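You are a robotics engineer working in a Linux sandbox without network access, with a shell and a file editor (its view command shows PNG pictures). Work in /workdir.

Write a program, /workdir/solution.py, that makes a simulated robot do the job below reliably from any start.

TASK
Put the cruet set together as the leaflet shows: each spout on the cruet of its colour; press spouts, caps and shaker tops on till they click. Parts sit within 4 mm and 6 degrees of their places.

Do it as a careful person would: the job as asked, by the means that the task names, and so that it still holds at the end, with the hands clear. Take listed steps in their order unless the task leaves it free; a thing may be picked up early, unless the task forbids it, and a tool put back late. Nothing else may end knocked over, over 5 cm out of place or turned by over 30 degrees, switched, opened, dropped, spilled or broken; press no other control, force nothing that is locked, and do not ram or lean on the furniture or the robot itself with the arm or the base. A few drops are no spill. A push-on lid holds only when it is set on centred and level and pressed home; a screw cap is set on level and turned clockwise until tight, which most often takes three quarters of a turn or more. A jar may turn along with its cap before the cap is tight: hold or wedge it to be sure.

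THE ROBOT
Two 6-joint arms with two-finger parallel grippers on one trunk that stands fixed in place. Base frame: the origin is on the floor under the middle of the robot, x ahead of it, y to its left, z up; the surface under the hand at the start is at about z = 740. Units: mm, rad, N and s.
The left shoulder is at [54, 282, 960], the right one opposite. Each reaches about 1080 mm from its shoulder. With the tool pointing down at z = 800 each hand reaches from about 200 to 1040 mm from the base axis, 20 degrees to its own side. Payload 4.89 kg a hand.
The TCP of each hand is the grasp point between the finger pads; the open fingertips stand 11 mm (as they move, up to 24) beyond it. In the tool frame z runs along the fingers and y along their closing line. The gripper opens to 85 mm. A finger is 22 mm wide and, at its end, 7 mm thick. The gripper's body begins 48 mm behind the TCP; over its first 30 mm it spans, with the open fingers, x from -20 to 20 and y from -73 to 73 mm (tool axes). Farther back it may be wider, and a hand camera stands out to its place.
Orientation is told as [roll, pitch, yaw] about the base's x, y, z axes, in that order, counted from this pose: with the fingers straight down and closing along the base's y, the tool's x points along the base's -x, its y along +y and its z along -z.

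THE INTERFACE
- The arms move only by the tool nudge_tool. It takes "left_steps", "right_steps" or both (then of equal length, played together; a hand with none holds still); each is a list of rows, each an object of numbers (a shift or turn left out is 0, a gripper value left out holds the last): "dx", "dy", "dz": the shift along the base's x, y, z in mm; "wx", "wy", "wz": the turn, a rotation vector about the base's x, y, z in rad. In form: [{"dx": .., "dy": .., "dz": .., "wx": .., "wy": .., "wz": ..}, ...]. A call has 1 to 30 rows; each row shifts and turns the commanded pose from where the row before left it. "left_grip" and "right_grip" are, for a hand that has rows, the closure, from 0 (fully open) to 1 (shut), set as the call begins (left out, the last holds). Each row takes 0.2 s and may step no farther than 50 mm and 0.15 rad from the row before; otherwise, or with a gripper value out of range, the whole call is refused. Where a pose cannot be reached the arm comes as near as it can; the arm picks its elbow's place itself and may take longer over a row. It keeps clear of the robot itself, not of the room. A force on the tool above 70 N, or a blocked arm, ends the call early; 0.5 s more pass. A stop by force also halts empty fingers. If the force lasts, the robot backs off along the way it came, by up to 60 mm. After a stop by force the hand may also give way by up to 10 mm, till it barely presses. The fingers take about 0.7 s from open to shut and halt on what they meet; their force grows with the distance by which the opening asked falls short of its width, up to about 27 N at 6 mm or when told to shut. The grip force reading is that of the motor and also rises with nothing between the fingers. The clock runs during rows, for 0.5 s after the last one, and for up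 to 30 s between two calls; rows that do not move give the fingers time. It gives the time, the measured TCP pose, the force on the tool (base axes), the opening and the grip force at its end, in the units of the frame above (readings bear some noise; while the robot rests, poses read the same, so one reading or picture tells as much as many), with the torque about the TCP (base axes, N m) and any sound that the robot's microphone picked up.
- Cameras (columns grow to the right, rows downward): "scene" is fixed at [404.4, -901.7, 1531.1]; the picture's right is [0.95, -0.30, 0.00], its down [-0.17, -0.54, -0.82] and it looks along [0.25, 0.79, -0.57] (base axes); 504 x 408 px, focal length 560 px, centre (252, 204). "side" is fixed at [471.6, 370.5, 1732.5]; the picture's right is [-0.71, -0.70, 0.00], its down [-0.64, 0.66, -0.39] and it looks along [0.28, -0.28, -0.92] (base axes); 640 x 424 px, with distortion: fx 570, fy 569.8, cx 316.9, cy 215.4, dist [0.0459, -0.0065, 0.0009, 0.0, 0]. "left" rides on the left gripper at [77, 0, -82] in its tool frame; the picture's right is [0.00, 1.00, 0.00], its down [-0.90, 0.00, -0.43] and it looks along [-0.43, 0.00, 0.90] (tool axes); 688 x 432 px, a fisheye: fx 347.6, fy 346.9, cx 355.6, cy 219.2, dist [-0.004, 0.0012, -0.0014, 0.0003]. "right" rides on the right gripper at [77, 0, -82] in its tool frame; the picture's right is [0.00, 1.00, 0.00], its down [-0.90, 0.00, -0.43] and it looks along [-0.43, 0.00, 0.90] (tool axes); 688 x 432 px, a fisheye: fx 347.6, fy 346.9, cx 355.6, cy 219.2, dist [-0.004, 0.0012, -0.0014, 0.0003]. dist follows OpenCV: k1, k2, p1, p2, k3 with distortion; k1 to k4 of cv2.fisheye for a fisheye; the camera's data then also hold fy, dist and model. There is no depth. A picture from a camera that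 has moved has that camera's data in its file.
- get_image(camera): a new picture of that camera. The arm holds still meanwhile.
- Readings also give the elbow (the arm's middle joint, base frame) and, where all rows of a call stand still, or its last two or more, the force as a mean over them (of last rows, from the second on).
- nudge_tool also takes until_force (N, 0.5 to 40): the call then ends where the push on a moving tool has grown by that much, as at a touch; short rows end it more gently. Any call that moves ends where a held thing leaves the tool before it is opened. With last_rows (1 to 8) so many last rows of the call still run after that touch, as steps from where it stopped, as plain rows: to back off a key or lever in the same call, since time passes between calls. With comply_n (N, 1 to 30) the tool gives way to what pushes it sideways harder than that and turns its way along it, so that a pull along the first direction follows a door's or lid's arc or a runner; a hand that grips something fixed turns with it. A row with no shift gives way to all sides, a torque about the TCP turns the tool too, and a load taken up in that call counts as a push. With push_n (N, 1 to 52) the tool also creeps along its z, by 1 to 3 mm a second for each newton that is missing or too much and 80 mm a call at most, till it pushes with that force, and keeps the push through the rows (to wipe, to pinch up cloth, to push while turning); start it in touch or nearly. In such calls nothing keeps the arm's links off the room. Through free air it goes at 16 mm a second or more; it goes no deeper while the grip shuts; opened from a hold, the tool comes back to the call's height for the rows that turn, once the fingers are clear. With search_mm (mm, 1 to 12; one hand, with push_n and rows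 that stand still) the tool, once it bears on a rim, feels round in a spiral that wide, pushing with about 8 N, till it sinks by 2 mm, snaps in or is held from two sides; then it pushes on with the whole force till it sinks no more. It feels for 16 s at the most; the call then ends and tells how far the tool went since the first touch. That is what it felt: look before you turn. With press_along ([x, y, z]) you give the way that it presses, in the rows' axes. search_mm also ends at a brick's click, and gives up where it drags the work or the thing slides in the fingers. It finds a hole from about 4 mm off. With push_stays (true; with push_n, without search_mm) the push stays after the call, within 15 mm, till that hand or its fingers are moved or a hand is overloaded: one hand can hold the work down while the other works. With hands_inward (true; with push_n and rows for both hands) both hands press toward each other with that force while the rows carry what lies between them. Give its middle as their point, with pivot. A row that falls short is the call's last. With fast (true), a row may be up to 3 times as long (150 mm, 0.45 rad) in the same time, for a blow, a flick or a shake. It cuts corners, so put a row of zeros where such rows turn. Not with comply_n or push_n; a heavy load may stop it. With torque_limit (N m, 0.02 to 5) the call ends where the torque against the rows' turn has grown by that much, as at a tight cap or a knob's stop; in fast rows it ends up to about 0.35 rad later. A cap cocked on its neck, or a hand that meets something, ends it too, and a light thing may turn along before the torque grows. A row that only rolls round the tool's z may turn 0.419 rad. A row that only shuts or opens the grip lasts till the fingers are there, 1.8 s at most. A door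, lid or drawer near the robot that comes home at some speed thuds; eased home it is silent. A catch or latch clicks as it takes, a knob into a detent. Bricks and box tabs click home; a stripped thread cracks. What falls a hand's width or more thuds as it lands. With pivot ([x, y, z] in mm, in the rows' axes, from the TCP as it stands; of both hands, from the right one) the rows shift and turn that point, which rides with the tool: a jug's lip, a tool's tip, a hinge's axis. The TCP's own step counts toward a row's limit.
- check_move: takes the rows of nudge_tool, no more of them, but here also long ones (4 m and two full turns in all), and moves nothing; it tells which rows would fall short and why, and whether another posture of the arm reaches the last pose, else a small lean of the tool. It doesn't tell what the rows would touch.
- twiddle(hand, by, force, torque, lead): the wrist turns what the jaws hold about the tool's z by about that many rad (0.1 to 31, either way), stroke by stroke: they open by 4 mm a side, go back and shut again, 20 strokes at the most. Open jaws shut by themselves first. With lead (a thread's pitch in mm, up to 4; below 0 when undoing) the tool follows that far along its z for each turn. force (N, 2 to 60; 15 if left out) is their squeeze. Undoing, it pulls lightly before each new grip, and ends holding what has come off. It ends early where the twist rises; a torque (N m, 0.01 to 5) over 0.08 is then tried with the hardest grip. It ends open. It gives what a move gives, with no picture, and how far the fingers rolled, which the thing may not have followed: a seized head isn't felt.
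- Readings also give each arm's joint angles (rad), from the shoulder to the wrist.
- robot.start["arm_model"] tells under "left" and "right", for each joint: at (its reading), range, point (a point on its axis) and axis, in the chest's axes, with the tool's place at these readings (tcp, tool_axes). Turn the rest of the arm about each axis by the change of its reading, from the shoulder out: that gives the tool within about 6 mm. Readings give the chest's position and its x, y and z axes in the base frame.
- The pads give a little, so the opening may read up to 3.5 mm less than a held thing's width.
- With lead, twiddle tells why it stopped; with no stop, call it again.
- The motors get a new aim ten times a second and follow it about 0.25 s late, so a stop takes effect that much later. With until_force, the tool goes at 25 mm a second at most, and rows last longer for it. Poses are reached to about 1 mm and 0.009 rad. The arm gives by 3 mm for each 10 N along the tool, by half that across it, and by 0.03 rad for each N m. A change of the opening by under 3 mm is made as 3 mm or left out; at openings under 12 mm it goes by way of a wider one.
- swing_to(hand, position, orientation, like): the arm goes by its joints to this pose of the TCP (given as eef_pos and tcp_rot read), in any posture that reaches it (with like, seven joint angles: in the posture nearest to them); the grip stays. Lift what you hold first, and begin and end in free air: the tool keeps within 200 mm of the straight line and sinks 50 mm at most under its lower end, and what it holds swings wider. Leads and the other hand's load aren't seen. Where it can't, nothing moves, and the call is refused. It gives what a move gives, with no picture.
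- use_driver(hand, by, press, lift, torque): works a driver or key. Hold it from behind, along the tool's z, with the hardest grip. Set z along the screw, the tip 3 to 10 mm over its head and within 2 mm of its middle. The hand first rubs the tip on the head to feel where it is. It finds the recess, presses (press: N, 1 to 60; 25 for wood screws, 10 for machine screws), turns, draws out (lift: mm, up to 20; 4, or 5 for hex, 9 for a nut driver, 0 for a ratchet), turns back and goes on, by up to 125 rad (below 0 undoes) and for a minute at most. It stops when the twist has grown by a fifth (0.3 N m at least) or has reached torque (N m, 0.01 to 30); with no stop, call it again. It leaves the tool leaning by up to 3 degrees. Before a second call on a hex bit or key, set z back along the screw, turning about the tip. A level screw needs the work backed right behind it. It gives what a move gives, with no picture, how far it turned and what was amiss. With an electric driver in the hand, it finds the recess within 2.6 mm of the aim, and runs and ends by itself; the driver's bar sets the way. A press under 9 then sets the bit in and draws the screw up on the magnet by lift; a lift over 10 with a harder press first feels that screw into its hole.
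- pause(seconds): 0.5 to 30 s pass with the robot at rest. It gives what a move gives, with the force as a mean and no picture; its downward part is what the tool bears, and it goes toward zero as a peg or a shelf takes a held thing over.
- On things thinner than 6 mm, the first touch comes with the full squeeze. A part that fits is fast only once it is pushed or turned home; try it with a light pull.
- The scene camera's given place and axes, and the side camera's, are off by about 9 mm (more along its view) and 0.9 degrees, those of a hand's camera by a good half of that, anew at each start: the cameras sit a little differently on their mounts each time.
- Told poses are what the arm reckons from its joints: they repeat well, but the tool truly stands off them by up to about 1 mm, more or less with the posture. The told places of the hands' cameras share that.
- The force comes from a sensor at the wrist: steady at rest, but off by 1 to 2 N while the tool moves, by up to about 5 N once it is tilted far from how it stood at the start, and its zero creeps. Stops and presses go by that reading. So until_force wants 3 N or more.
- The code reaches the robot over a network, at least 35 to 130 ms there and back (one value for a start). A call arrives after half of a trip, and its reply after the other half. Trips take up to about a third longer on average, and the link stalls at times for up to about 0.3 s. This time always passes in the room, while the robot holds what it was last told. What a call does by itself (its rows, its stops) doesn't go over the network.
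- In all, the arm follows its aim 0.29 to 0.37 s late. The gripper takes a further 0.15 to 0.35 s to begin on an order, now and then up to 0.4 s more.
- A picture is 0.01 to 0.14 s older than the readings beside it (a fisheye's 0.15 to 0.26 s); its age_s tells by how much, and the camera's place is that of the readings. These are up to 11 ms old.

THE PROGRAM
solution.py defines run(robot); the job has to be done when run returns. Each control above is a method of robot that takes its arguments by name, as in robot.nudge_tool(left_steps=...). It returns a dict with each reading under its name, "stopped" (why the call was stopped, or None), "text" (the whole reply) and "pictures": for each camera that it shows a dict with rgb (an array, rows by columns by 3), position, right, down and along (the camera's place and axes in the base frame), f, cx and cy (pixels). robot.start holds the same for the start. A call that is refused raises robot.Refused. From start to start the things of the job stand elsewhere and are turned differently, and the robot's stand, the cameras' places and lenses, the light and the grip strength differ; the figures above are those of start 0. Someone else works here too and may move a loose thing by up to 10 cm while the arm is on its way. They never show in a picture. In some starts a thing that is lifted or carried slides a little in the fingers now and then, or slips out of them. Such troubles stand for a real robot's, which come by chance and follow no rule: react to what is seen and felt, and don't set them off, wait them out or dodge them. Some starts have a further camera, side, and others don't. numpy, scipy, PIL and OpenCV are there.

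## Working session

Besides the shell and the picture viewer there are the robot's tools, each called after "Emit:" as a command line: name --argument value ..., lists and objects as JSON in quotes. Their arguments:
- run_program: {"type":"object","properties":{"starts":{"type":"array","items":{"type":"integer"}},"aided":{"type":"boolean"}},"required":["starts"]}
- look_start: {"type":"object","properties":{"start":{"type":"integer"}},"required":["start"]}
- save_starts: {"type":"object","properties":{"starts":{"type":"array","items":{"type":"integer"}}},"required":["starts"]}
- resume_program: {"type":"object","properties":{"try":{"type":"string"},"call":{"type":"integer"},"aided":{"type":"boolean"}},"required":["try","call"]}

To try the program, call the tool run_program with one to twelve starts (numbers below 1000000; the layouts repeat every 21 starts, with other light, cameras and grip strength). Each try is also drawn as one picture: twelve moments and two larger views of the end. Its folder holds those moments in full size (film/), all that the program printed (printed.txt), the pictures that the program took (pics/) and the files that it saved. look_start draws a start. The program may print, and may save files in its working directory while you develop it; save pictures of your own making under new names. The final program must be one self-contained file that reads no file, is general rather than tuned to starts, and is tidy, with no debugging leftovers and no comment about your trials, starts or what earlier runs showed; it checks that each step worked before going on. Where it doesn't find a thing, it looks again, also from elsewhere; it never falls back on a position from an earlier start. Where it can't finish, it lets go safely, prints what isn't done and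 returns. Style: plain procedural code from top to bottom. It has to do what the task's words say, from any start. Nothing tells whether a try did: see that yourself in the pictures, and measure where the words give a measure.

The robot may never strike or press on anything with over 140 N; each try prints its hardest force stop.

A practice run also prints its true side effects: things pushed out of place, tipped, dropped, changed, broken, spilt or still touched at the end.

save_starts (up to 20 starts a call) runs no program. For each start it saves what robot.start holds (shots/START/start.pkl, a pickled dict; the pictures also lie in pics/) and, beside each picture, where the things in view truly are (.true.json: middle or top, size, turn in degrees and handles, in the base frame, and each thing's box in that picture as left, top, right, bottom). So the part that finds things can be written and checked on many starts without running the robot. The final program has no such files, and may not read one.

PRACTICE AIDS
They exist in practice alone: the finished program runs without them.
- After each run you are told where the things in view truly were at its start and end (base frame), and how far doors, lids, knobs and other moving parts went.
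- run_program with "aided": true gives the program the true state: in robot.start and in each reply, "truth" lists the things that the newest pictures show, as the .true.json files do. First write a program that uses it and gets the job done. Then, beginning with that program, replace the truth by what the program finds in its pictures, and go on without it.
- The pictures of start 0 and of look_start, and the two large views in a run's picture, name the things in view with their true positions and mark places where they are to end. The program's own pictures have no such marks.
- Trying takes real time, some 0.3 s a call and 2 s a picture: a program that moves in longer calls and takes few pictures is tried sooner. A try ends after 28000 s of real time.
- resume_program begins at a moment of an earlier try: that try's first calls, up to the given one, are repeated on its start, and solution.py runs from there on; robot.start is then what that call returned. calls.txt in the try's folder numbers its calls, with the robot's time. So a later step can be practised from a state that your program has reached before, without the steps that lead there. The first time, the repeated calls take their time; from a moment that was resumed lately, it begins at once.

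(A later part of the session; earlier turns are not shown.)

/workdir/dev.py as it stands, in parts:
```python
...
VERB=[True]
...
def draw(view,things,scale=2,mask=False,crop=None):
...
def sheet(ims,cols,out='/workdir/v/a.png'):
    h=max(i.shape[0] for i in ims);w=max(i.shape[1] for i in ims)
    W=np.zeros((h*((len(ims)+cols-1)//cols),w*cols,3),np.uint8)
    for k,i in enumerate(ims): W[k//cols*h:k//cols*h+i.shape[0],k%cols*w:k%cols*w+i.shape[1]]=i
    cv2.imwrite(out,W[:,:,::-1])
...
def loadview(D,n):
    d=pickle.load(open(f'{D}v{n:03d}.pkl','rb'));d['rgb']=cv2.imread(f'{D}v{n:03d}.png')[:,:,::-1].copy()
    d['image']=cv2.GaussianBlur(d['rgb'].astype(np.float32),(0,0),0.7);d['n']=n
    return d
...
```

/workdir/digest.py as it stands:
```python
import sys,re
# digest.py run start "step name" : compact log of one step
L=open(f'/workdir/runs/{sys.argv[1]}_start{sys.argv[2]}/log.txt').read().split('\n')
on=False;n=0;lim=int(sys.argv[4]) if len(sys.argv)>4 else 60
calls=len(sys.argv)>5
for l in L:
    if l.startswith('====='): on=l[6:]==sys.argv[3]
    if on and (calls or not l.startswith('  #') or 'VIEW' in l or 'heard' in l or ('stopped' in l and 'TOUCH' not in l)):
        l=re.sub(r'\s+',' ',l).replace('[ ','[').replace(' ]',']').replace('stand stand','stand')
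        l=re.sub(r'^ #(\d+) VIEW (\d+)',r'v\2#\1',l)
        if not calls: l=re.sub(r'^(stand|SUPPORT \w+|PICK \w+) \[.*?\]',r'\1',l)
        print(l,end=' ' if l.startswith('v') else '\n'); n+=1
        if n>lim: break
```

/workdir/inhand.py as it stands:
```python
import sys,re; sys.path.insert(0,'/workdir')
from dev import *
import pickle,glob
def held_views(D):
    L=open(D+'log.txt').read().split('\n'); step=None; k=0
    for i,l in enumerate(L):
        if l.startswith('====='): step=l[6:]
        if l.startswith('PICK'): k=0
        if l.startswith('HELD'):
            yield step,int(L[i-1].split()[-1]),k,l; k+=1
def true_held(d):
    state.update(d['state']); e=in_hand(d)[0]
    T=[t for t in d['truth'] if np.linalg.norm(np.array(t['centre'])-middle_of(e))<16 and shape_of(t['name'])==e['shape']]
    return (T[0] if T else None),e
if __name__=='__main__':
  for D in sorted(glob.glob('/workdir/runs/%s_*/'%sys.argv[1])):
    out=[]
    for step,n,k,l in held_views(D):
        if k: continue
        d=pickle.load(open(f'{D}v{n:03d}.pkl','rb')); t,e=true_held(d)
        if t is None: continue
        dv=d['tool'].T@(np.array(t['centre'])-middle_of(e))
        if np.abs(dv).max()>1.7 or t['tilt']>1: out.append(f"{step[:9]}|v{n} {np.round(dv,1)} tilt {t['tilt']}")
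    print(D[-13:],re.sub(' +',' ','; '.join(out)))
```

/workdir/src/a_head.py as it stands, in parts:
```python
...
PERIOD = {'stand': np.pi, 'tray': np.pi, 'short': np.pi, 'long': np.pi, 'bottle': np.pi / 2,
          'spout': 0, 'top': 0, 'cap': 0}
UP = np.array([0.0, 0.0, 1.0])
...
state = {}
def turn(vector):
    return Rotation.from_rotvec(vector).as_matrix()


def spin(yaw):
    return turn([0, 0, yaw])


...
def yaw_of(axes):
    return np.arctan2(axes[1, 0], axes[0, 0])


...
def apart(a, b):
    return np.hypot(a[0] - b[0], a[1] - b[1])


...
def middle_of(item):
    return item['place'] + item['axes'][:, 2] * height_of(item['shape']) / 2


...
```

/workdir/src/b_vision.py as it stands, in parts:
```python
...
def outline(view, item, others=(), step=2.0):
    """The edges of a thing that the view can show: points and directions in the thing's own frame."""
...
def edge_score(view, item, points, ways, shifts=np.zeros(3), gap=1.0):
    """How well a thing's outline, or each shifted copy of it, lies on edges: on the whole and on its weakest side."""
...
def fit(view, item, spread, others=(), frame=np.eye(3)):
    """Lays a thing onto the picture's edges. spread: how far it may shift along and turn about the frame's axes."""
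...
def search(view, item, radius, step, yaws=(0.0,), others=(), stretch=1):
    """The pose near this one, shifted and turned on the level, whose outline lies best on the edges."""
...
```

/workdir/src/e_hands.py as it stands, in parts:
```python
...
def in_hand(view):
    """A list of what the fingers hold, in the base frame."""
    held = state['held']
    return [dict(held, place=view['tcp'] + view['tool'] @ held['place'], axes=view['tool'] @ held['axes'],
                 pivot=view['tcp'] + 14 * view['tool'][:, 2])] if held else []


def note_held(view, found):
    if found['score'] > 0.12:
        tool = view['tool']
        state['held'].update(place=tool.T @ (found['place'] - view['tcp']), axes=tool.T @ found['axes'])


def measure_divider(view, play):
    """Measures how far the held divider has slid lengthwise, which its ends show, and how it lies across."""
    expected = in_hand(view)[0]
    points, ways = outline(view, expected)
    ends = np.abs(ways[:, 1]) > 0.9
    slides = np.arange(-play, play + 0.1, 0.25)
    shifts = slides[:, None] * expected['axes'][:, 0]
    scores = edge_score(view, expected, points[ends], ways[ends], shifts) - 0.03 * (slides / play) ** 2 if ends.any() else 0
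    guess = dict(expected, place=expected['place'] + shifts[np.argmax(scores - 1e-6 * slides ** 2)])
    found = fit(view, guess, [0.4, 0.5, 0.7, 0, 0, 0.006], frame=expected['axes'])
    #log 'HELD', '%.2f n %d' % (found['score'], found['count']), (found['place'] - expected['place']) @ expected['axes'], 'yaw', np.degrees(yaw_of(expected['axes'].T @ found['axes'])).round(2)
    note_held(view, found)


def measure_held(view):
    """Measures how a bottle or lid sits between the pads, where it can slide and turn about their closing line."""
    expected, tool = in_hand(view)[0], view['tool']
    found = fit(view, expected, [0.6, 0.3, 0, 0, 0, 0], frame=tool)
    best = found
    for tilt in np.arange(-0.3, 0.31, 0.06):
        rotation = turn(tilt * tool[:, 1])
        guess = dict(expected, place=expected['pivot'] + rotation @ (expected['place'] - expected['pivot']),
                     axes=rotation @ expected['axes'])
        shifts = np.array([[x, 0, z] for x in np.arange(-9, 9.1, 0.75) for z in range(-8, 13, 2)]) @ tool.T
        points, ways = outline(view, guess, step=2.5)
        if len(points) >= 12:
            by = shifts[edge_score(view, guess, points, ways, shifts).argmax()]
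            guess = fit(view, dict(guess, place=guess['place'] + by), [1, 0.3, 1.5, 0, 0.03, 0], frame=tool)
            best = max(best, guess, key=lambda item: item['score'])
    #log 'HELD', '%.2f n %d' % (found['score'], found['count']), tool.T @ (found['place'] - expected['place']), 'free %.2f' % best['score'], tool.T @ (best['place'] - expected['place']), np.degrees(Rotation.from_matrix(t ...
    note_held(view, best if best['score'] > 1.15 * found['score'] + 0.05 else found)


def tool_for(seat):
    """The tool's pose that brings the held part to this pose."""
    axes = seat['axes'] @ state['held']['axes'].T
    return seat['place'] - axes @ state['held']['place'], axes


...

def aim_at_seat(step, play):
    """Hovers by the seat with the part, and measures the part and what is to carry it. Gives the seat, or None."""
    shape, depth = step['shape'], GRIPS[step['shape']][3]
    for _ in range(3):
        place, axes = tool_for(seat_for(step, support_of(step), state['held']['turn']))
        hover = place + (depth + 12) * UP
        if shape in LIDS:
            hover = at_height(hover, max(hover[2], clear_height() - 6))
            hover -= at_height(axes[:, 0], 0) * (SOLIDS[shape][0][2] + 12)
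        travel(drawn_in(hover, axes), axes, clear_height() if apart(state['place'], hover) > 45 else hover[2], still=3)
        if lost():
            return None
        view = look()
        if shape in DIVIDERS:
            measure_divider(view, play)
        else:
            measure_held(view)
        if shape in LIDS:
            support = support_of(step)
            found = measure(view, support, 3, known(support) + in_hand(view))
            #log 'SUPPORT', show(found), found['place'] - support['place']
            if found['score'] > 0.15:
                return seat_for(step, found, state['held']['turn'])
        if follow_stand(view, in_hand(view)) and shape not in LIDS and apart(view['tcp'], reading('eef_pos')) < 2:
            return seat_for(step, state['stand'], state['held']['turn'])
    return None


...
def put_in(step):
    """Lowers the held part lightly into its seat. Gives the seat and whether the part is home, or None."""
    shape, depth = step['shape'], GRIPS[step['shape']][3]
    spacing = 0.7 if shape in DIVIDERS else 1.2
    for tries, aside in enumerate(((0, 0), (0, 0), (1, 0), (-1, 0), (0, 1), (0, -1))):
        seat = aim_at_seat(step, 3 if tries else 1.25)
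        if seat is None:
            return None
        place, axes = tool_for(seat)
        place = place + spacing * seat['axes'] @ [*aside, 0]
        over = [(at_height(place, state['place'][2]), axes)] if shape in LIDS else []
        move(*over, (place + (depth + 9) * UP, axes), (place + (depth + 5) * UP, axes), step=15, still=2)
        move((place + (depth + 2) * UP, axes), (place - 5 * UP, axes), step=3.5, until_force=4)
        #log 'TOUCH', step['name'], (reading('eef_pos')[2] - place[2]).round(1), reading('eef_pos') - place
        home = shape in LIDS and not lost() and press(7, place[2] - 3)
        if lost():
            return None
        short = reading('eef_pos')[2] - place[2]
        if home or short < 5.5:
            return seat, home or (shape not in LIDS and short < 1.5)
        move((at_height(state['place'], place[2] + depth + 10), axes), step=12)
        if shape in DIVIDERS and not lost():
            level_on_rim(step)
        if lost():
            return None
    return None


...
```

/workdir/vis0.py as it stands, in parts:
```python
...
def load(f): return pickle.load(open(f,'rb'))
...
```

Emit:
run_program --starts '[22,23,24,29,32,33]' --aided true

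```text
start 22: the program ran to its end; ended at 551 s after 337 calls; force stops 0; side effects: none; picture: runs/012_start22/film.png
truly, at the start (base frame, mm): marble cruet stand middle [443.0, 574.0, 763.0], turned -137.0 degrees; short divider middle [475.0, 875.0, 761.0], turned -97.0 degrees; short divider middle [530.0, 868.0, 761.0], turned -97.0 degrees; long divider middle [584.0, 861.0, 761.0], turned -97.0 degrees; brown soy cruet middle [511.0, 378.0, 788.0], turned -85.0 degrees; blue vinegar cruet middle [535.0, 311.0, 788.0], turned 102.0 degrees; yellow patis cruet middle [539.0, 211.0, 788.0], turned 121.0 degrees; red ketchup cruet middle [432.0, 371.0, 788.0], turned -85.0 degrees; square salt shaker middle [439.0, 291.0, 788.0], turned -85.0 degrees; square pepper shaker middle [409.0, 214.0, 788.0], turned 123.0 degrees; brown cruet spout middle [337.0, 252.0, 760.0], turned -85.0 degrees; white spout cap middle [378.0, 964.0, 752.0], turned -97.0 degrees; blue cruet spout middle [326.0, 368.0, 760.0], turned -85.0 degrees; white spout cap middle [371.0, 914.0, 752.0], turned -97.0 degrees; yellow cruet spout middle [342.0, 195.0, 760.0], turned -85.0 degrees; white spout cap middle [365.0, 865.0, 752.0], turned -97.0 degrees
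truly, at the end (base frame, mm): marble cruet stand middle [443.0, 574.0, 763.0], turned -137.0 degrees; short divider middle [423.0, 556.0, 769.0], turned -47.0 degrees; short divider middle [464.0, 594.0, 769.0], turned -47.0 degrees; long divider middle [443.0, 574.0, 769.0], turned -137.0 degrees; brown soy cruet middle [384.0, 557.0, 796.0], turned -45.0 degrees; blue vinegar cruet middle [464.0, 633.0, 796.0], turned 134.0 degrees; yellow patis cruet middle [421.0, 516.0, 796.0], turned 134.0 degrees; red ketchup cruet middle [502.0, 592.0, 796.0], turned -49.0 degrees; square salt shaker middle [462.0, 554.0, 796.0], turned -48.0 degrees; square pepper shaker middle [425.0, 595.0, 796.0], turned -134.0 degrees; brown cruet spout middle [384.0, 557.0, 844.0], turned -28.0 degrees; white spout cap middle [502.0, 592.0, 858.0], turned -133.0 degrees; blue cruet spout middle [464.0, 633.0, 844.0], turned -57.0 degrees; white spout cap middle [421.0, 516.0, 858.0], turned -144.0 degrees; yellow cruet spout middle [421.0, 516.0, 844.0], turned -27.0 degrees; white spout cap middle [464.0, 633.0, 858.0], turned -115.0 degrees

start 23: the program ran to its end; ended at 656 s after 401 calls; force stops 0; side effects: none; picture: runs/012_start23/film.png
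truly, at the start (base frame, mm): marble cruet stand middle [713.0, 14.0, 763.0], turned 169.0 degrees; short divider middle [989.0, 215.0, 761.0], turned -134.0 degrees; short divider middle [1029.0, 177.0, 761.0], turned -134.0 degrees; long divider middle [1069.0, 139.0, 761.0], turned -134.0 degrees; brown soy cruet middle [676.0, -229.0, 788.0], turned -132.0 degrees; blue vinegar cruet middle [622.0, -289.0, 788.0], turned -132.0 degrees; yellow patis cruet middle [584.0, -341.0, 788.0], turned 51.0 degrees; red ketchup cruet middle [617.0, -176.0, 788.0], turned -132.0 degrees; square salt shaker middle [563.0, -235.0, 788.0], turned -132.0 degrees; square pepper shaker middle [509.0, -294.0, 788.0], turned -132.0 degrees; brown cruet spout middle [466.0, -185.0, 760.0], turned -132.0 degrees; white spout cap middle [963.0, 344.0, 752.0], turned -134.0 degrees; blue cruet spout middle [544.0, -100.0, 760.0], turned -132.0 degrees; white spout cap middle [929.0, 308.0, 752.0], turned -134.0 degrees; yellow cruet spout middle [406.0, -224.0, 760.0], turned -14.0 degrees; white spout cap middle [894.0, 271.0, 752.0], turned -134.0 degrees
truly, at the end (base frame, mm): marble cruet stand middle [713.0, 14.0, 763.0], turned 169.0 degrees; short divider middle [740.0, 9.0, 769.0], turned -100.0 degrees; short divider middle [686.0, 19.0, 769.0], turned -101.0 degrees; long divider middle [713.0, 14.0, 769.0], turned -11.0 degrees; brown soy cruet middle [763.0, -24.0, 796.0], turned -100.0 degrees; blue vinegar cruet middle [652.0, -3.0, 796.0], turned -101.0 degrees; yellow patis cruet middle [772.0, 32.0, 796.0], turned 80.0 degrees; red ketchup cruet middle [663.0, 51.0, 796.0], turned -99.0 degrees; square salt shaker middle [718.0, 40.0, 796.0], turned -101.0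 degrees; square pepper shaker middle [707.0, -14.0, 796.0], turned -101.0 degrees; brown cruet spout middle [763.0, -24.0, 844.0], turned -113.0 degrees; white spout cap middle [663.0, 51.0, 858.0], turned -159.0 degrees; blue cruet spout middle [652.0, -3.0, 844.0], turned -113.0 degrees; white spout cap middle [772.0, 32.0, 858.0], turned -160.0 degrees; yellow cruet spout middle [772.0, 32.0, 844.0], turned 16.0 degrees; white spout cap middle [652.0, -3.0, 858.0], turned -160.0 degrees

start 24: the program ran to its end; ended at 464 s after 301 calls; force stops 0; side effects: none; picture: runs/012_start24/film.png
truly, at the start (base frame, mm): marble cruet stand middle [448.0, 520.0, 763.0], turned -92.0 degrees; short divider middle [461.0, 810.0, 761.0], turned -101.0 degrees; short divider middle [515.0, 799.0, 761.0], turned -101.0 degrees; long divider middle [569.0, 789.0, 761.0], turned -101.0 degrees; brown soy cruet middle [532.0, 332.0, 788.0], turned -88.0 degrees; blue vinegar cruet middle [535.0, 252.0, 788.0], turned -88.0 degrees; yellow patis cruet middle [539.0, 172.0, 788.0], turned -88.0 degrees; red ketchup cruet middle [452.0, 329.0, 788.0], turned -88.0 degrees; square salt shaker middle [467.0, 245.0, 788.0], turned 89.0 degrees; square pepper shaker middle [459.0, 169.0, 788.0], turned -88.0 degrees; brown cruet spout middle [352.0, 215.0, 760.0], turned -88.0 degrees; white spout cap middle [368.0, 903.0, 752.0], turned -101.0 degrees; blue cruet spout middle [347.0, 331.0, 760.0], turned -88.0 degrees; white spout cap middle [359.0, 854.0, 752.0], turned -101.0 degrees; yellow cruet spout middle [397.0, 167.0, 760.0], turned -173.0 degrees; white spout cap middle [350.0, 805.0, 752.0], turned -101.0 degrees
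truly, at the end (base frame, mm): marble cruet stand middle [448.0, 520.0, 763.0], turned -92.0 degrees; short divider middle [447.0, 492.0, 769.0], turned 178.0 degrees; short divider middle [449.0, 548.0, 769.0], turned 178.0 degrees; long divider middle [447.0, 520.0, 769.0], turned -92.0 degrees; brown soy cruet middle [418.0, 466.0, 796.0], turned -90.0 degrees; blue vinegar cruet middle [421.0, 577.0, 796.0], turned -2.0 degrees; yellow patis cruet middle [473.0, 463.0, 796.0], turned -90.0 degrees; red ketchup cruet middle [477.0, 575.0, 796.0], turned -93.0 degrees; square salt shaker middle [475.0, 518.0, 796.0], turned 88.0 degrees; square pepper shaker middle [419.0, 521.0, 796.0], turned -2.0 degrees; brown cruet spout middle [418.0, 466.0, 844.0], turned -41.0 degrees; white spout cap middle [368.0, 903.0, 752.0], turned -101.0 degrees; blue cruet spout middle [421.0, 577.0, 844.0], turned -59.0 degrees; white spout cap middle [359.0, 854.0, 752.0], turned -101.0 degrees; yellow cruet spout middle [473.0, 463.0, 844.0], turned -127.0 degrees; white spout cap middle [269.0, 563.0, 748.0], turned 140.0 degrees
Not done from here on: blue spout cap

start 29: the program ran to its end; ended at 722 s after 440 calls; force stops 0; side effects: none; picture: runs/012_start29/film.png
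truly, at the start (base frame, mm): marble cruet stand middle [800.0, 58.0, 763.0], turned 121.0 degrees; short divider middle [1013.0, 295.0, 761.0], turned -140.0 degrees; short divider middle [1048.0, 252.0, 761.0], turned -140.0 degrees; long divider middle [1083.0, 210.0, 761.0], turned -140.0 degrees; brown soy cruet middle [705.0, -112.0, 788.0], turned -130.0 degrees; blue vinegar cruet middle [653.0, -173.0, 788.0], turned -130.0 degrees; yellow patis cruet middle [601.0, -234.0, 788.0], turned -130.0 degrees; red ketchup cruet middle [644.0, -60.0, 788.0], turned -130.0 degrees; square salt shaker middle [592.0, -121.0, 788.0], turned -130.0 degrees; square pepper shaker middle [540.0, -182.0, 788.0], turned -130.0 degrees; brown cruet spout middle [494.0, -75.0, 760.0], turned -130.0 degrees; white spout cap middle [1002.0, 426.0, 752.0], turned -140.0 degrees; blue cruet spout middle [569.0, 13.0, 760.0], turned -130.0 degrees; white spout cap middle [963.0, 394.0, 752.0], turned -140.0 degrees; yellow cruet spout middle [456.0, -119.0, 760.0], turned -130.0 degrees; white spout cap middle [925.0, 362.0, 752.0], turned -140.0 degrees
truly, at the end (base frame, mm): marble cruet stand middle [800.0, 58.0, 763.0], turned 121.0 degrees; short divider middle [815.0, 34.0, 769.0], turned -149.0 degrees; short divider middle [785.0, 81.0, 769.0], turned -149.0 degrees; long divider middle [800.0, 58.0, 769.0], turned 121.0 degrees; brown soy cruet middle [806.0, -5.0, 796.0], turned -150.0 degrees; blue vinegar cruet middle [747.0, 91.0, 796.0], turned -153.0 degrees; yellow patis cruet middle [853.0, 25.0, 796.0], turned -149.0 degrees; red ketchup cruet middle [795.0, 120.0, 796.0], turned -148.0 degrees; square salt shaker middle [824.0, 72.0, 796.0], turned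 -58.0 degrees; square pepper shaker middle [776.0, 44.0, 796.0], turned -150.0 degrees; brown cruet spout middle [806.0, -5.0, 844.0], turned -146.0 degrees; white spout cap middle [795.0, 120.0, 858.0], turned -155.0 degrees; blue cruet spout middle [747.0, 91.0, 844.0], turned -148.0 degrees; white spout cap middle [853.0, 25.0, 858.0], turned -166.0 degrees; yellow cruet spout middle [853.0, 25.0, 844.0], turned -98.0 degrees; white spout cap middle [747.0, 91.0, 858.0], turned -158.0 degrees

start 32: the program ran to its end; ended at 583 s after 363 calls; force stops 0; side effects: none; picture: runs/012_start32/film.png
truly, at the start (base frame, mm): marble cruet stand middle [778.0, 175.0, 763.0], turned -30.0 degrees; short divider middle [1034.0, 376.0, 761.0], turned -133.0 degrees; short divider middle [1074.0, 339.0, 761.0], turned -133.0 degrees; long divider middle [1115.0, 301.0, 761.0], turned -133.0 degrees; brown soy cruet middle [731.0, -47.0, 788.0], turned -128.0 degrees; blue vinegar cruet middle [663.0, -101.0, 788.0], turned 42.0 degrees; yellow patis cruet middle [633.0, -174.0, 788.0], turned -128.0 degrees; red ketchup cruet middle [668.0, 2.0, 788.0], turned -128.0 degrees; square salt shaker middle [594.0, -47.0, 788.0], turned 14.0 degrees; square pepper shaker middle [570.0, -124.0, 788.0], turned -128.0 degrees; brown cruet spout middle [518.0, -20.0, 760.0], turned -128.0 degrees; white spout cap middle [1005.0, 504.0, 752.0], turned -133.0 degrees; blue cruet spout middle [590.0, 72.0, 760.0], turned -128.0 degrees; white spout cap middle [971.0, 467.0, 752.0], turned -133.0 degrees; yellow cruet spout middle [497.0, -101.0, 760.0], turned -2.0 degrees; white spout cap middle [937.0, 431.0, 752.0], turned -133.0 degrees
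truly, at the end (base frame, mm): marble cruet stand middle [778.0, 175.0, 763.0], turned -30.0 degrees; short divider middle [802.0, 161.0, 769.0], turned -120.0 degrees; short divider middle [754.0, 189.0, 769.0], turned -120.0 degrees; long divider middle [778.0, 175.0, 769.0], turned 150.0 degrees; brown soy cruet middle [813.0, 122.0, 796.0], turned -119.0 degrees; blue vinegar cruet middle [716.0, 178.0, 796.0], turned 60.0 degrees; yellow patis cruet middle [840.0, 172.0, 796.0], turned -120.0 degrees; red ketchup cruet middle [743.0, 227.0, 796.0], turned -119.0 degrees; square salt shaker middle [792.0, 199.0, 796.0], turned 60.0 degrees; square pepper shaker middle [764.0, 151.0, 796.0], turned -120.0 degrees; brown cruet spout middle [813.0, 122.0, 844.0], turned -114.0 degrees; white spout cap middle [743.0, 227.0, 858.0], turned -148.0 degrees; blue cruet spout middle [716.0, 178.0, 844.0], turned -113.0 degrees; white spout cap middle [840.0, 172.0, 858.0], turned -148.0 degrees; yellow cruet spout middle [840.0, 172.0, 844.0], turned 43.0 degrees; white spout cap middle [716.0, 178.0, 858.0], turned -148.0 degrees

start 33: the program ran to its end; ended at 575 s after 362 calls; force stops 0; side effects: none; picture: runs/012_start33/film.png
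truly, at the start (base frame, mm): marble cruet stand middle [764.0, 96.0, 763.0], turned -139.0 degrees; short divider middle [997.0, 276.0, 761.0], turned -137.0 degrees; short divider middle [1034.0, 236.0, 761.0], turned -137.0 degrees; long divider middle [1071.0, 195.0, 761.0], turned -137.0 degrees; brown soy cruet middle [718.0, -127.0, 788.0], turned -136.0 degrees; blue vinegar cruet middle [660.0, -162.0, 788.0], turned 138.0 degrees; yellow patis cruet middle [603.0, -238.0, 788.0], turned -136.0 degrees; red ketchup cruet middle [663.0, -69.0, 788.0], turned -136.0 degrees; square salt shaker middle [605.0, -125.0, 788.0], turned -136.0 degrees; square pepper shaker middle [489.0, -135.0, 788.0], turned 138.0 degrees; brown cruet spout middle [512.0, -69.0, 760.0], turned -136.0 degrees; white spout cap middle [979.0, 406.0, 752.0], turned -137.0 degrees; blue cruet spout middle [596.0, 11.0, 760.0], turned -136.0 degrees; white spout cap middle [942.0, 373.0, 752.0], turned -137.0 degrees; yellow cruet spout middle [442.0, -86.0, 760.0], turned -80.0 degrees; white spout cap middle [905.0, 339.0, 752.0], turned -137.0 degrees
truly, at the end (base frame, mm): marble cruet stand middle [764.0, 96.0, 763.0], turned -139.0 degrees; short divider middle [743.0, 77.0, 769.0], turned 131.0 degrees; short divider middle [786.0, 114.0, 769.0], turned -49.0 degrees; long divider middle [764.0, 96.0, 769.0], turned -139.0 degrees; brown soy cruet middle [705.0, 80.0, 796.0], turned -138.0 degrees; blue vinegar cruet middle [789.0, 154.0, 796.0], turned 131.0 degrees; yellow patis cruet middle [741.0, 37.0, 796.0], turned -140.0 degrees; red ketchup cruet middle [825.0, 111.0, 796.0], turned -140.0 degrees; square salt shaker middle [783.0, 75.0, 796.0], turned -139.0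 degrees; square pepper shaker middle [747.0, 117.0, 796.0], turned 131.0 degrees; brown cruet spout middle [705.0, 80.0, 844.0], turned -110.0 degrees; white spout cap middle [825.0, 111.0, 858.0], turned -158.0 degrees; blue cruet spout middle [789.0, 154.0, 844.0], turned -125.0 degrees; white spout cap middle [741.0, 37.0, 858.0], turned -158.0 degrees; yellow cruet spout middle [741.0, 37.0, 844.0], turned -40.0 degrees; white spout cap middle [789.0, 154.0, 858.0], turned -157.0 degrees
```

```bash
cd /workdir; cat > summ.py <<'EOF'
import sys,re,glob
# one line per start: only the unusual things
for D in sorted(glob.glob('/workdir/runs/%s_*/'%sys.argv[1])):
    L=open(D+'log.txt').read().split('\n'); steps=[];cur=None
    for l in L:
        if l.startswith('====='): cur=[l[6:],[]]; steps.append(cur)
        elif cur: cur[1].append(l)
    out=[]
    for name,ls in steps:
        picks=[l for l in ls if l.startswith('PICK')]; touch=[l.split('[')[0].split()[-1] for l in ls if l.startswith('TOUCH')]
        notes=[]
        if len(picks)!=1: notes.append('picks '+','.join(re.search(r'score (\S+)',l)[1] for l in picks))
        if len(touch)!=1: notes.append('touch '+','.join(touch))
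        notes+=['LOST' for l in ls if l.startswith('LOST')]+['noclick' for l in ls if l.startswith('PRESSED False') and 'divider' not in name and 'bottle' not in name]
        notes+=['restand' for l in ls if l.startswith('stand again')][:1]+['resurvey' for l in ls if l.startswith('LOOSE')][:1]+['thud' for l in ls if 'thud' in l]
        notes+=['FORCE' for l in ls if 'stopped' in l and 'TOUCH' not in l and 'left the tool' not in l]+['reach' for l in ls if 'out of reach' in l][:1]
        notes+=['low '+l.split()[0]+re.search(r'score (\S+)',l)[1] for l in ls if l.startswith(('RESULT','SUPPORT')) and float(re.search(r'score (\S+)',l)[1])<0.17]
        notes+=[l for l in ls if l.startswith('NOTE')]
        if notes: out.append(name+': '+' '.join(notes))
    print(D.split('_')[-1][5:-1],'|',len(steps),'|','; '.join(out),'|',open(D+'printed.txt').read().strip()[-200:])
EOF
python3 summ.py 012
```

```text
22 | 19 | brown bottle: touch 31.2,0.4; blue spout: restand | 
23 | 19 | long divider: touch 32.2,0.2; red bottle: picks 0.36,0.33 touch 32.4,33.7,34.1,32.3,32.8,32.9,-0.1 | 
24 | 17 | blue spout cap: low RESULT0.00 | Not done from here on: blue spout cap
29 | 19 | long divider: picks 0.38,0.39 touch 8.2,33.1,12.9,10.4,11.1,10.3,0.2; brown spout cap: touch 12.3,12.3,12.7,3.5 | 
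32 | 19 |  | 
33 | 19 | yellow spout: resurvey; blue spout cap: restand | 
```

```bash
cd /workdir && python3 digest.py 012 24 "blue spout cap" 40 calls | cut -c1-175 | sed -E "s/\{'[a-z_]*': ([0-9.]*)\}/{\1}/"; python3 digest.py 012 23 "red bottle" 12 | cut -c1-130;  python3 digest.py 012 29 "long divider" 19 | cut -c1-110 | grep -v "^stand"
```

```text
===== blue spout cap
PLAN blue spout cap 2948 (0.06, {'yaw': 1.31, 'pitch': 0, 'along': 0, 'turn': 5.24, 'room': 7.78})
 #284 t=443.6 n=14 d=[-68.2 339.5 -119.2] {0.68} p=[349.3,804.8,806.1] F=[0.0,-0.4,0.0] w=26.8 
v60#285 PICK cap [349.77 805.21 744.23] yaw 0.0 score 0.40 n 64 [0.26 0.23 0.]
 #286 t=444.9 n=3 d=[0.4 0.3 -14.3] p=[350.6,805.3,791.5] F=[-0.2,-0.3,0.3] w=26.8 
 #287 t=446.6 n=5 d=[-0.5 -0.1 -21.4] {8} p=[349.4,805.5,770.3] F=[-0.3,-0.6,0.3] w=26.8 
 #288 t=447.8 n=1 d=[0. 0. 0.] {1.0} p=[349.4,805.6,770.3] F=[-0.3,-0.7,0.1] w=16.0 
 #289 t=449.1 n=3 d=[0. 0. 14.] p=[349.6,805.4,784.0] F=[-0.6,-0.2,-0.3] w=16.0 
 #290 t=452.3 n=13 d=[86.3 -214.8 117.1] p=[436.3,589.6,901.3] F=[-0.4,-0.4,0.4] w=16.0 
v61#291 HELD 0.06 n 38 [-0.39 0.09 0.] free 0.12 [-2.75 0.01 5.67] 13.0
SUPPORT spout [421.22 576.55 828.23] yaw 28.3 score 0.22 n 137 [-0.03 0.05 0.]
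 #292 t=454.3 n=6 d=[-21.9 -19.9 -5.7] p=[413.6,569.8,895.9] F=[-0.2,-0.8,0.4] w=16.0 
 #293 t=455.9 n=6 d=[0.4 0.1 -20.2] {4} p=[414.5,570.8,884.8] F=[-0.2,-0.8,1.0] w=16.0 stopped in row 5: TOUCH
TOUCH blue spout cap 4.2 [0.24 0.81 4.2]
PRESS 0.0 7.2 False
 #294 t=456.8 n=1 d=[0. 0. -3.5] p=[414.5,570.7,884.6] F=[-0.9,-1.7,7.3] w=16.0 
PRESS 6.3 7.0 False
 #295 t=457.6 n=1 d=[0. 0. -3.] p=[414.5,570.4,884.3] F=[-0.1,-0.2,13.8] w=16.0 
PRESS 12.8 6.7 False
 #296 t=458.4 n=1 d=[0. 0. 5.5] p=[414.9,570.4,884.7] F=[0.2,-0.1,2.7] w=16.0 
 #297 t=459.7 n=1 d=[0. 0. 0.] {0.72} p=[414.4,570.2,883.8] F=[-0.2,-1.2,0.2] w=24.0 
 #298 t=461.5 n=6 d=[0. 0. 48.] p=[414.2,570.2,931.9] F=[-0.3,-0.8,-0.2] w=24.0 
v62#299 stand [447.54 520.12 740.23] yaw 87.8 score 0.32 n 304 [0.08 0.44 0.]
RESULT blue spout cap cap [421.23 577.07 850.23] yaw -31.7 score 0.00 n 65 [0.01 0.53 0.]
 #300 t=463.7 n=7 d=[50.7 -38.5 52.1] {0.0} p=[464.7,532.2,983.6] F=[-0.5,-0.4,-0.3] w=85.2 
v63#301 
===== red bottle
PLAN red bottle 451 (0.33, {'yaw': 5.50, 'pitch': 0, 'along': 0, 'turn': 4.71, 'room': 5.99})
v43#196 PICK bottle yaw 46.6 score 0.36 n 250 [-0.02 0.3 0.]
v44#202 HELD 0.27 n 193 [0.19 -0.16 0.] free 0.29 [6.44 -0.27 -0.97] 4.0
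stand yaw 168.7 score 0.39 n 318 [-0.18 -0.56 0.]
TOUCH red bottle 32.4 [-0.49 -0.45 32.4]
v45#207 HELD 0.27 n 192 [0.02 -0.04 -0.] free 0.31 [6.23 -0.13 -0.36] 4.3
stand yaw 168.7 score 0.38 n 315 [-0.05 -0.06 0.]
TOUCH red bottle 33.7 [-0.24 0.46 33.7]
v46#212 
===== long divider
PLAN long divider 1 (4.99, {'yaw': 3.14, 'pitch': 0.45, 'along': -54, 'turn': 3.14, 'room': 6.08})
v18#58 PICK long yaw 39.1 score 0.38 n 242 [-0.42 0.33 0.]
v19#65 HELD 0.41 n 110 [-1.24 0.1 -0.08] yaw -0.21
TOUCH long divider 8.2 [-0.34 0.84 8.22]
LEVEL [1.11 -0.27 0.42]
v20#72 HELD 0.41 n 112 [0.76 0.01 -0.01] yaw -0.12
TOUCH long divider 33.1 [-0.06 0.06 33.09]
LEVEL [0.5 0.05 -0.21]
v21#79 HELD 0.42 n 114 [-1.44 -0.05 -0.05] yaw -0.05
TOUCH long divider 12.9 [-0.34 0.79 12.95]
LEVEL [0.88 -0.94 1.95]
v22#86 
```

```bash
cd /workdir && cat > /tmp/t3.py <<'EOF'
import sys,re; sys.path.insert(0,'/workdir')
from inhand import *
ims=[]
for k,n in ((24,61),(24,58),(23,44),(29,19)):
    D=f'/workdir/runs/012_start{k}/'
    v=loadview(D,n); t,e=true_held(v)
    if t: print(k,n,v['tool'].T@(np.array(t['centre'])-middle_of(e)),t['tilt'],t['yaw'],np.degrees(yaw_of(e['axes'])))
    im=draw(v,[e],2); ims.append(im[100:860,530:900])
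sheet(ims,4)
EOF
python3 /tmp/t3.py; python3 inhand.py 012
```

```text
24 61 [-0.34  0.5  -0.27] 1 -132.0 -31.383173744926296
23 44 [0.78 0.22 0.92] 0 -96.0 78.29242670395851
29 19 [-1.52  0.1   2.12] 2 121.0 -58.45322973140128
/012_start22/ 
/012_start23/ 
/012_start24/ 
/012_start29/ long divi|v19 [-1.5 0.1 2.1] tilt 2
/012_start32/ 
/012_start33/ short div|v16 [ 2.1 0.2 -0.1] tilt 1; blue spou|v49 [ 1. 1.8 -0.3] tilt 1; yellow sp|v67 [ 1.9 1.7 -0.3] tilt 0; red spout|v70 [ 1.4 1.9 -0.7] tilt 0
```

View /workdir/v/a.png

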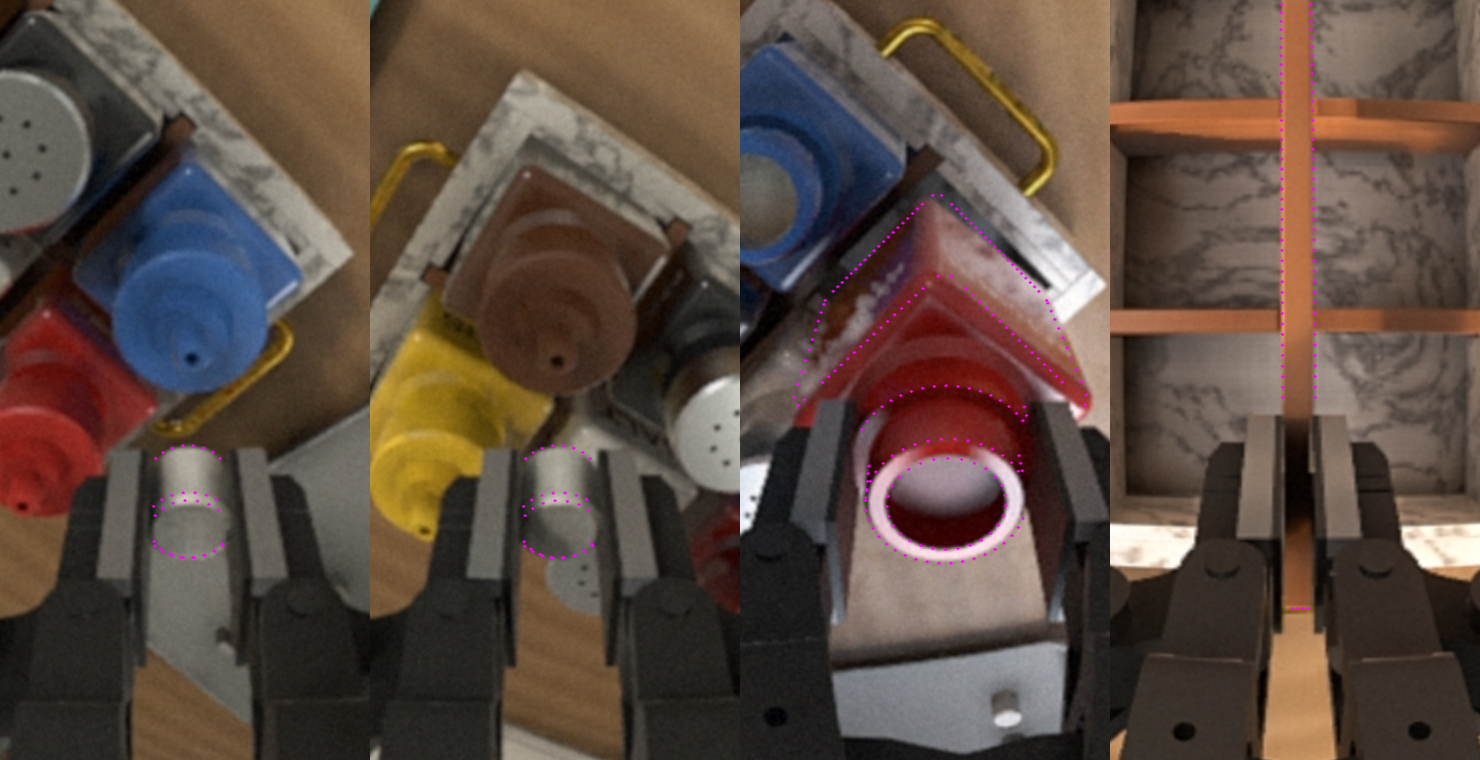

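```bash
cd /workdir
python3 - <<'EOF'
p='/workdir/src/e_hands.py'; s=open(p).read()
def cut(s,a,b,new):
    i=s.index(a); j=s.index(b,i); return s[:i]+new+s[j:]
s=cut(s,'def measure_held','def tool_for','''def slid_pose(view, expected, tilts, sideways):
    """The best fit of the held part as it may have slid up or down, twisted, tilted and slid sideways in the pads."""
    tool = view['tool']
    frame = np.c_[np.cross(tool[:, 1], UP), tool[:, 1], UP]
    slides = np.array([[x, 0, z] for x in sideways for z in np.arange(-12, 8.1, 1.0)])
    twists = np.arange(-0.24, 0.25, 0.04) if PERIOD[expected['shape']] else [0]
    best = (-np.inf, expected)
    for tilt in tilts:
        rotation = turn(tilt * tool[:, 1])
        for twist in twists:
            guess = dict(expected, place=expected['pivot'] + rotation @ (expected['place'] - expected['pivot']),
                         axes=rotation @ expected['axes'] @ spin(twist))
            points, ways = outline(view, guess, step=2.5)
            if len(points) >= 12:
                scores = edge_score(view, guess, points, ways, slides @ frame.T, 1.3)
                scores -= 0.006 * np.abs(slides).sum(1) + 0.1 * abs(twist) + 0.3 * abs(tilt)
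                if scores.max() > best[0]:
                    best = scores.max(), dict(guess, place=guess['place'] + frame @ slides[scores.argmax()])
    return fit(view, best[1], [0.4, 0.3, 1, 0, 0.004, 0.02 * (len(twists) > 1)], frame=frame)


def measure_held(view, in_doubt):
    """Measures how a bottle or lid sits between the pads. A large slide has to show clearly to be believed."""
    expected = in_hand(view)[0]
    found = slid_pose(view, expected, [0], [0])
    if in_doubt or found['score'] < 0.2:
        free = slid_pose(view, expected, np.arange(-0.24, 0.25, 0.06), np.arange(-6, 6.1, 0.75))
        if free['score'] > max(0.25, 1.15 * found['score'] + 0.04):
            found = free
    #log 'HELD', '%.2f n %d' % (found['score'], found['count']), view['tool'].T @ (found['place'] - expected['place']), np.degrees(Rotation.from_matrix(view['tool'].T @ found['axes'] @ state['held']['axes'].T).as_rotvec()).round(1)
    note_held(view, found)


''')
s=s.replace("    if found['score'] > 0.12:\n        tool","    if found['score'] > 0.17:\n        tool")
s=s.replace("def aim_at_seat(step, play):","def aim_at_seat(step, in_doubt):").replace("measure_divider(view, play)\n        else:\n            measure_held(view)","measure_divider(view, 3 if in_doubt else 1.25)\n        else:\n            measure_held(view, in_doubt)").replace("aim_at_seat(step, 3 if tries else 1.25)","aim_at_seat(step, tries > 0)")
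open(p,'w').write(s)
EOF
cat > /tmp/t5.py <<'EOF'
import sys,re,collections,time; sys.path.insert(0,'/workdir')
from inhand import *
VERB[0]=False
R=collections.defaultdict(list); t0=time.time()
for D in sorted(glob.glob('/workdir/runs/01[02]_*/')):
    for step,n,k,l in held_views(D):
        if k or 'divider' in step: continue
        v=loadview(D,n); t,e=true_held(v); res=[]
        for dz,doubt in ((0,False),(4,False))+((0,True),)*(e['shape']!='bottle'):
            state['held']=dict(v['state']['held']); state['held']['place']=state['held']['place']+v['tool'].T@UP*dz
            measure_held(v,doubt); f=in_hand(v)[0]
            d=v['tool'].T@(f['place']-e['place']); ye=0
            if t and e['shape']=='bottle': ye=(np.degrees(yaw_of(f['axes']))-t['yaw']+45)%90-45
            R[e['shape'],dz,doubt].append((*d,ye))
            if abs(d[0])>1.2 or abs(d[2])>2 or abs(ye)>2: print(D[-8:],n,step,dz,doubt,d,round(ye,1),t and v['tool'].T@(np.array(t['centre'])-middle_of(e)))
for k,x in sorted(R.items()): x=np.array(x); print(k,len(x),x.mean(0),x.std(0))
print(time.time()-t0)
EOF
python3 /tmp/t5.py
```

```text
_start1/ 38 blue bottle 0 False [-0.05 -0.25  2.88] 0.1 [-0.39  0.14  2.63]
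_start1/ 38 blue bottle 4 False [-0.05 -0.25  2.88] 0.1 [-0.39  0.14  2.63]
_start1/ 59 brown spout cap 4 False [ 0.01 -0.03 -4.  ] 0 None
start13/ 37 blue bottle 0 False [-0.09 -0.09  0.04] -3.7 [-0.24 -0.31  0.41]
start13/ 37 blue bottle 4 False [-0.09 -0.09  0.04] -3.7 [-0.24 -0.31  0.41]
start13/ 64 blue spout cap 4 False [ 0.   -0.01 -4.  ] 0 [ 0.22  0.15 -0.1 ]
_start6/ 31 white shaker top 0 False [1.53 0.04 1.34] 0 None
_start6/ 31 white shaker top 4 False [1.39 0.03 1.55] 0 None
_start6/ 31 white shaker top 0 True [1.53 0.04 1.34] 0 None
_start6/ 61 brown spout cap 0 False [ 0.01  0.1  -2.04] 0 None
_start6/ 61 brown spout cap 4 False [ 0.01  0.1  -2.04] 0 None
_start6/ 61 brown spout cap 0 True [ 0.01  0.1  -2.04] 0 None
_start6/ 64 blue spout cap 4 False [ 0.6   0.02 -3.95] 0 [-0.47 -0.07 -0.58]
_start6/ 67 yellow spout cap 0 False [ 0.59  0.1  -3.84] 0 [-1.23 -0.62 -2.52]
_start6/ 67 yellow spout cap 4 False [ 0.59  0.1  -3.84] 0 [-1.23 -0.62 -2.52]
_start6/ 67 yellow spout cap 0 True [ 0.59  0.1  -3.84] 0 [-1.23 -0.62 -2.52]
start22/ 22 black bottle 0 False [-0.1   0.11 -0.65] -3.7 [-0.97  0.29 -0.31]
start22/ 22 black bottle 4 False [-0.1   0.11 -0.65] -3.7 [-0.97  0.29 -0.31]
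start22/ 34 brown bottle 0 False [-0.39 -0.06 -0.2 ] -2.3 [-0.84 -0.13  0.18]
start22/ 34 brown bottle 4 False [-0.39 -0.06 -0.2 ] -2.3 [-0.84 -0.13  0.18]
start22/ 66 yellow spout cap 4 False [ 0.02 -0.01 -4.  ] 0 [-0.39 -0.28 -0.72]
start24/ 58 brown spout cap 4 False [ 0.01 -0.   -4.  ] 0 None
start24/ 61 blue spout cap 4 False [-0. -0. -4.] 0 [-0.34  0.5  -0.27]
start29/ 65 brown spout cap 4 False [-0.01  0.01 -4.  ] 0 None
start29/ 74 yellow spout cap 4 False [ 0.01  0.01 -4.  ] 0 [ 0.12 -0.11 -1.03]
start29/ 77 red spout cap 4 False [-0.57 -0.   -3.96] 0 [0.1  0.61 0.03]
start32/ 64 yellow spout cap 4 False [ 0.59  0.01 -3.96] 0 [0.6  0.05 0.52]
('bottle', 0, False) 55 [-0.24 -0.04 -0.18 -0.32] [0.32 0.14 0.64 1.05]
('bottle', 4, False) 55 [-0.23 -0.04 -0.24 -0.34] [0.32 0.14 0.65 0.96]
('cap', 0, False) 34 [ 0.01  0.01 -0.23  0.  ] [0.13 0.05 0.79 0.  ]
('cap', 0, True) 34 [ 0.01  0.01 -0.23  0.  ] [0.13 0.05 0.79 0.  ]
('cap', 4, False) 34 [ 0.06  0.01 -1.45  0.  ] [0.23 0.05 1.82 0.  ]
('spout', 0, False) 36 [-0.24  0.02  0.3   0.  ] [0.1  0.11 0.35 0.  ]
('spout', 0, True) 36 [-0.24  0.02  0.3   0.  ] [0.1  0.11 0.35 0.  ]
('spout', 4, False) 36 [-0.24  0.01  0.3   0.  ] [0.09 0.11 0.36 0.  ]
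('top', 0, False) 18 [-0.02  0.01 -0.19  0.  ] [0.39 0.11 0.43 0.  ]
('top', 0, True) 18 [-0.02  0.01 -0.19  0.  ] [0.39 0.11 0.43 0.  ]
('top', 4, False) 18 [-0.01  0.01 -0.21  0.  ] [0.35 0.11 0.47 0.  ]
14.135866403579712
```

```bash
cd /workdir && cat > /tmp/t3.py <<'EOF'
import sys,re; sys.path.insert(0,'/workdir')
from inhand import *
ims=[]
for D,n in (('010_start13',37),('012_start22',22),('012_start22',34)):
    D=f'/workdir/runs/{D}/'
    v=loadview(D,n); t,e=true_held(v); print('exp',np.degrees(yaw_of(e['axes']))%90,'truth',t['yaw']%90, 'before',[x['yaw']%90 for x in loadview(D,n-1)['truth'] if x['name']==t['name']])
    measure_held(v,False); f=in_hand(v)[0]
    ims.append(draw(v,[f],3)[380:1000,800:1330])
sheet(ims,3)
E=[]
for D in sorted(glob.glob('/workdir/runs/01[012]_*/')):
    L=open(D+'log.txt').read().split('\n')
    for i,l in enumerate(L):
        if l.startswith('PICK bottle'):
            d=pickle.load(open(f"{D}v{int(L[i-1].split()[-1]):03d}.pkl",'rb')); p=[float(x) for x in re.search(r'\[(.*?)\]',l)[1].split()]
            t=[t for t in d['truth'] if apart(t['centre'],p)<9]
            if t: E.append((float(re.search(r'yaw (\S+)',l)[1])-t[0]['yaw']+45)%90-45)
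print(np.sort(np.round(E,1))[[0,1,2,3,4,-5,-4,-3,-2,-1]],np.std(E))
EOF
python3 /tmp/t3.py
```

```text
exp 84.63575858622207 truth 84.0 before [88.0]
HELD 0.28 n 185 [-0.09 -0.09  0.04] [0.  0.  4.3]
exp 42.064181276046185 truth 46.0 before [33.0]
HELD 0.37 n 200 [-0.1   0.11 -0.65] [ 0.  -0.1 -0.3]
exp 42.10306540134645 truth 46.0 before [5.0]
HELD 0.35 n 205 [-0.39 -0.06 -0.2 ] [ 0.  -0.2 -1.6]
[-4.3 -3.3 -3.2 -2.4 -2.1  1.1  1.3  1.6  1.7  1.8] 1.0779315471681474
```

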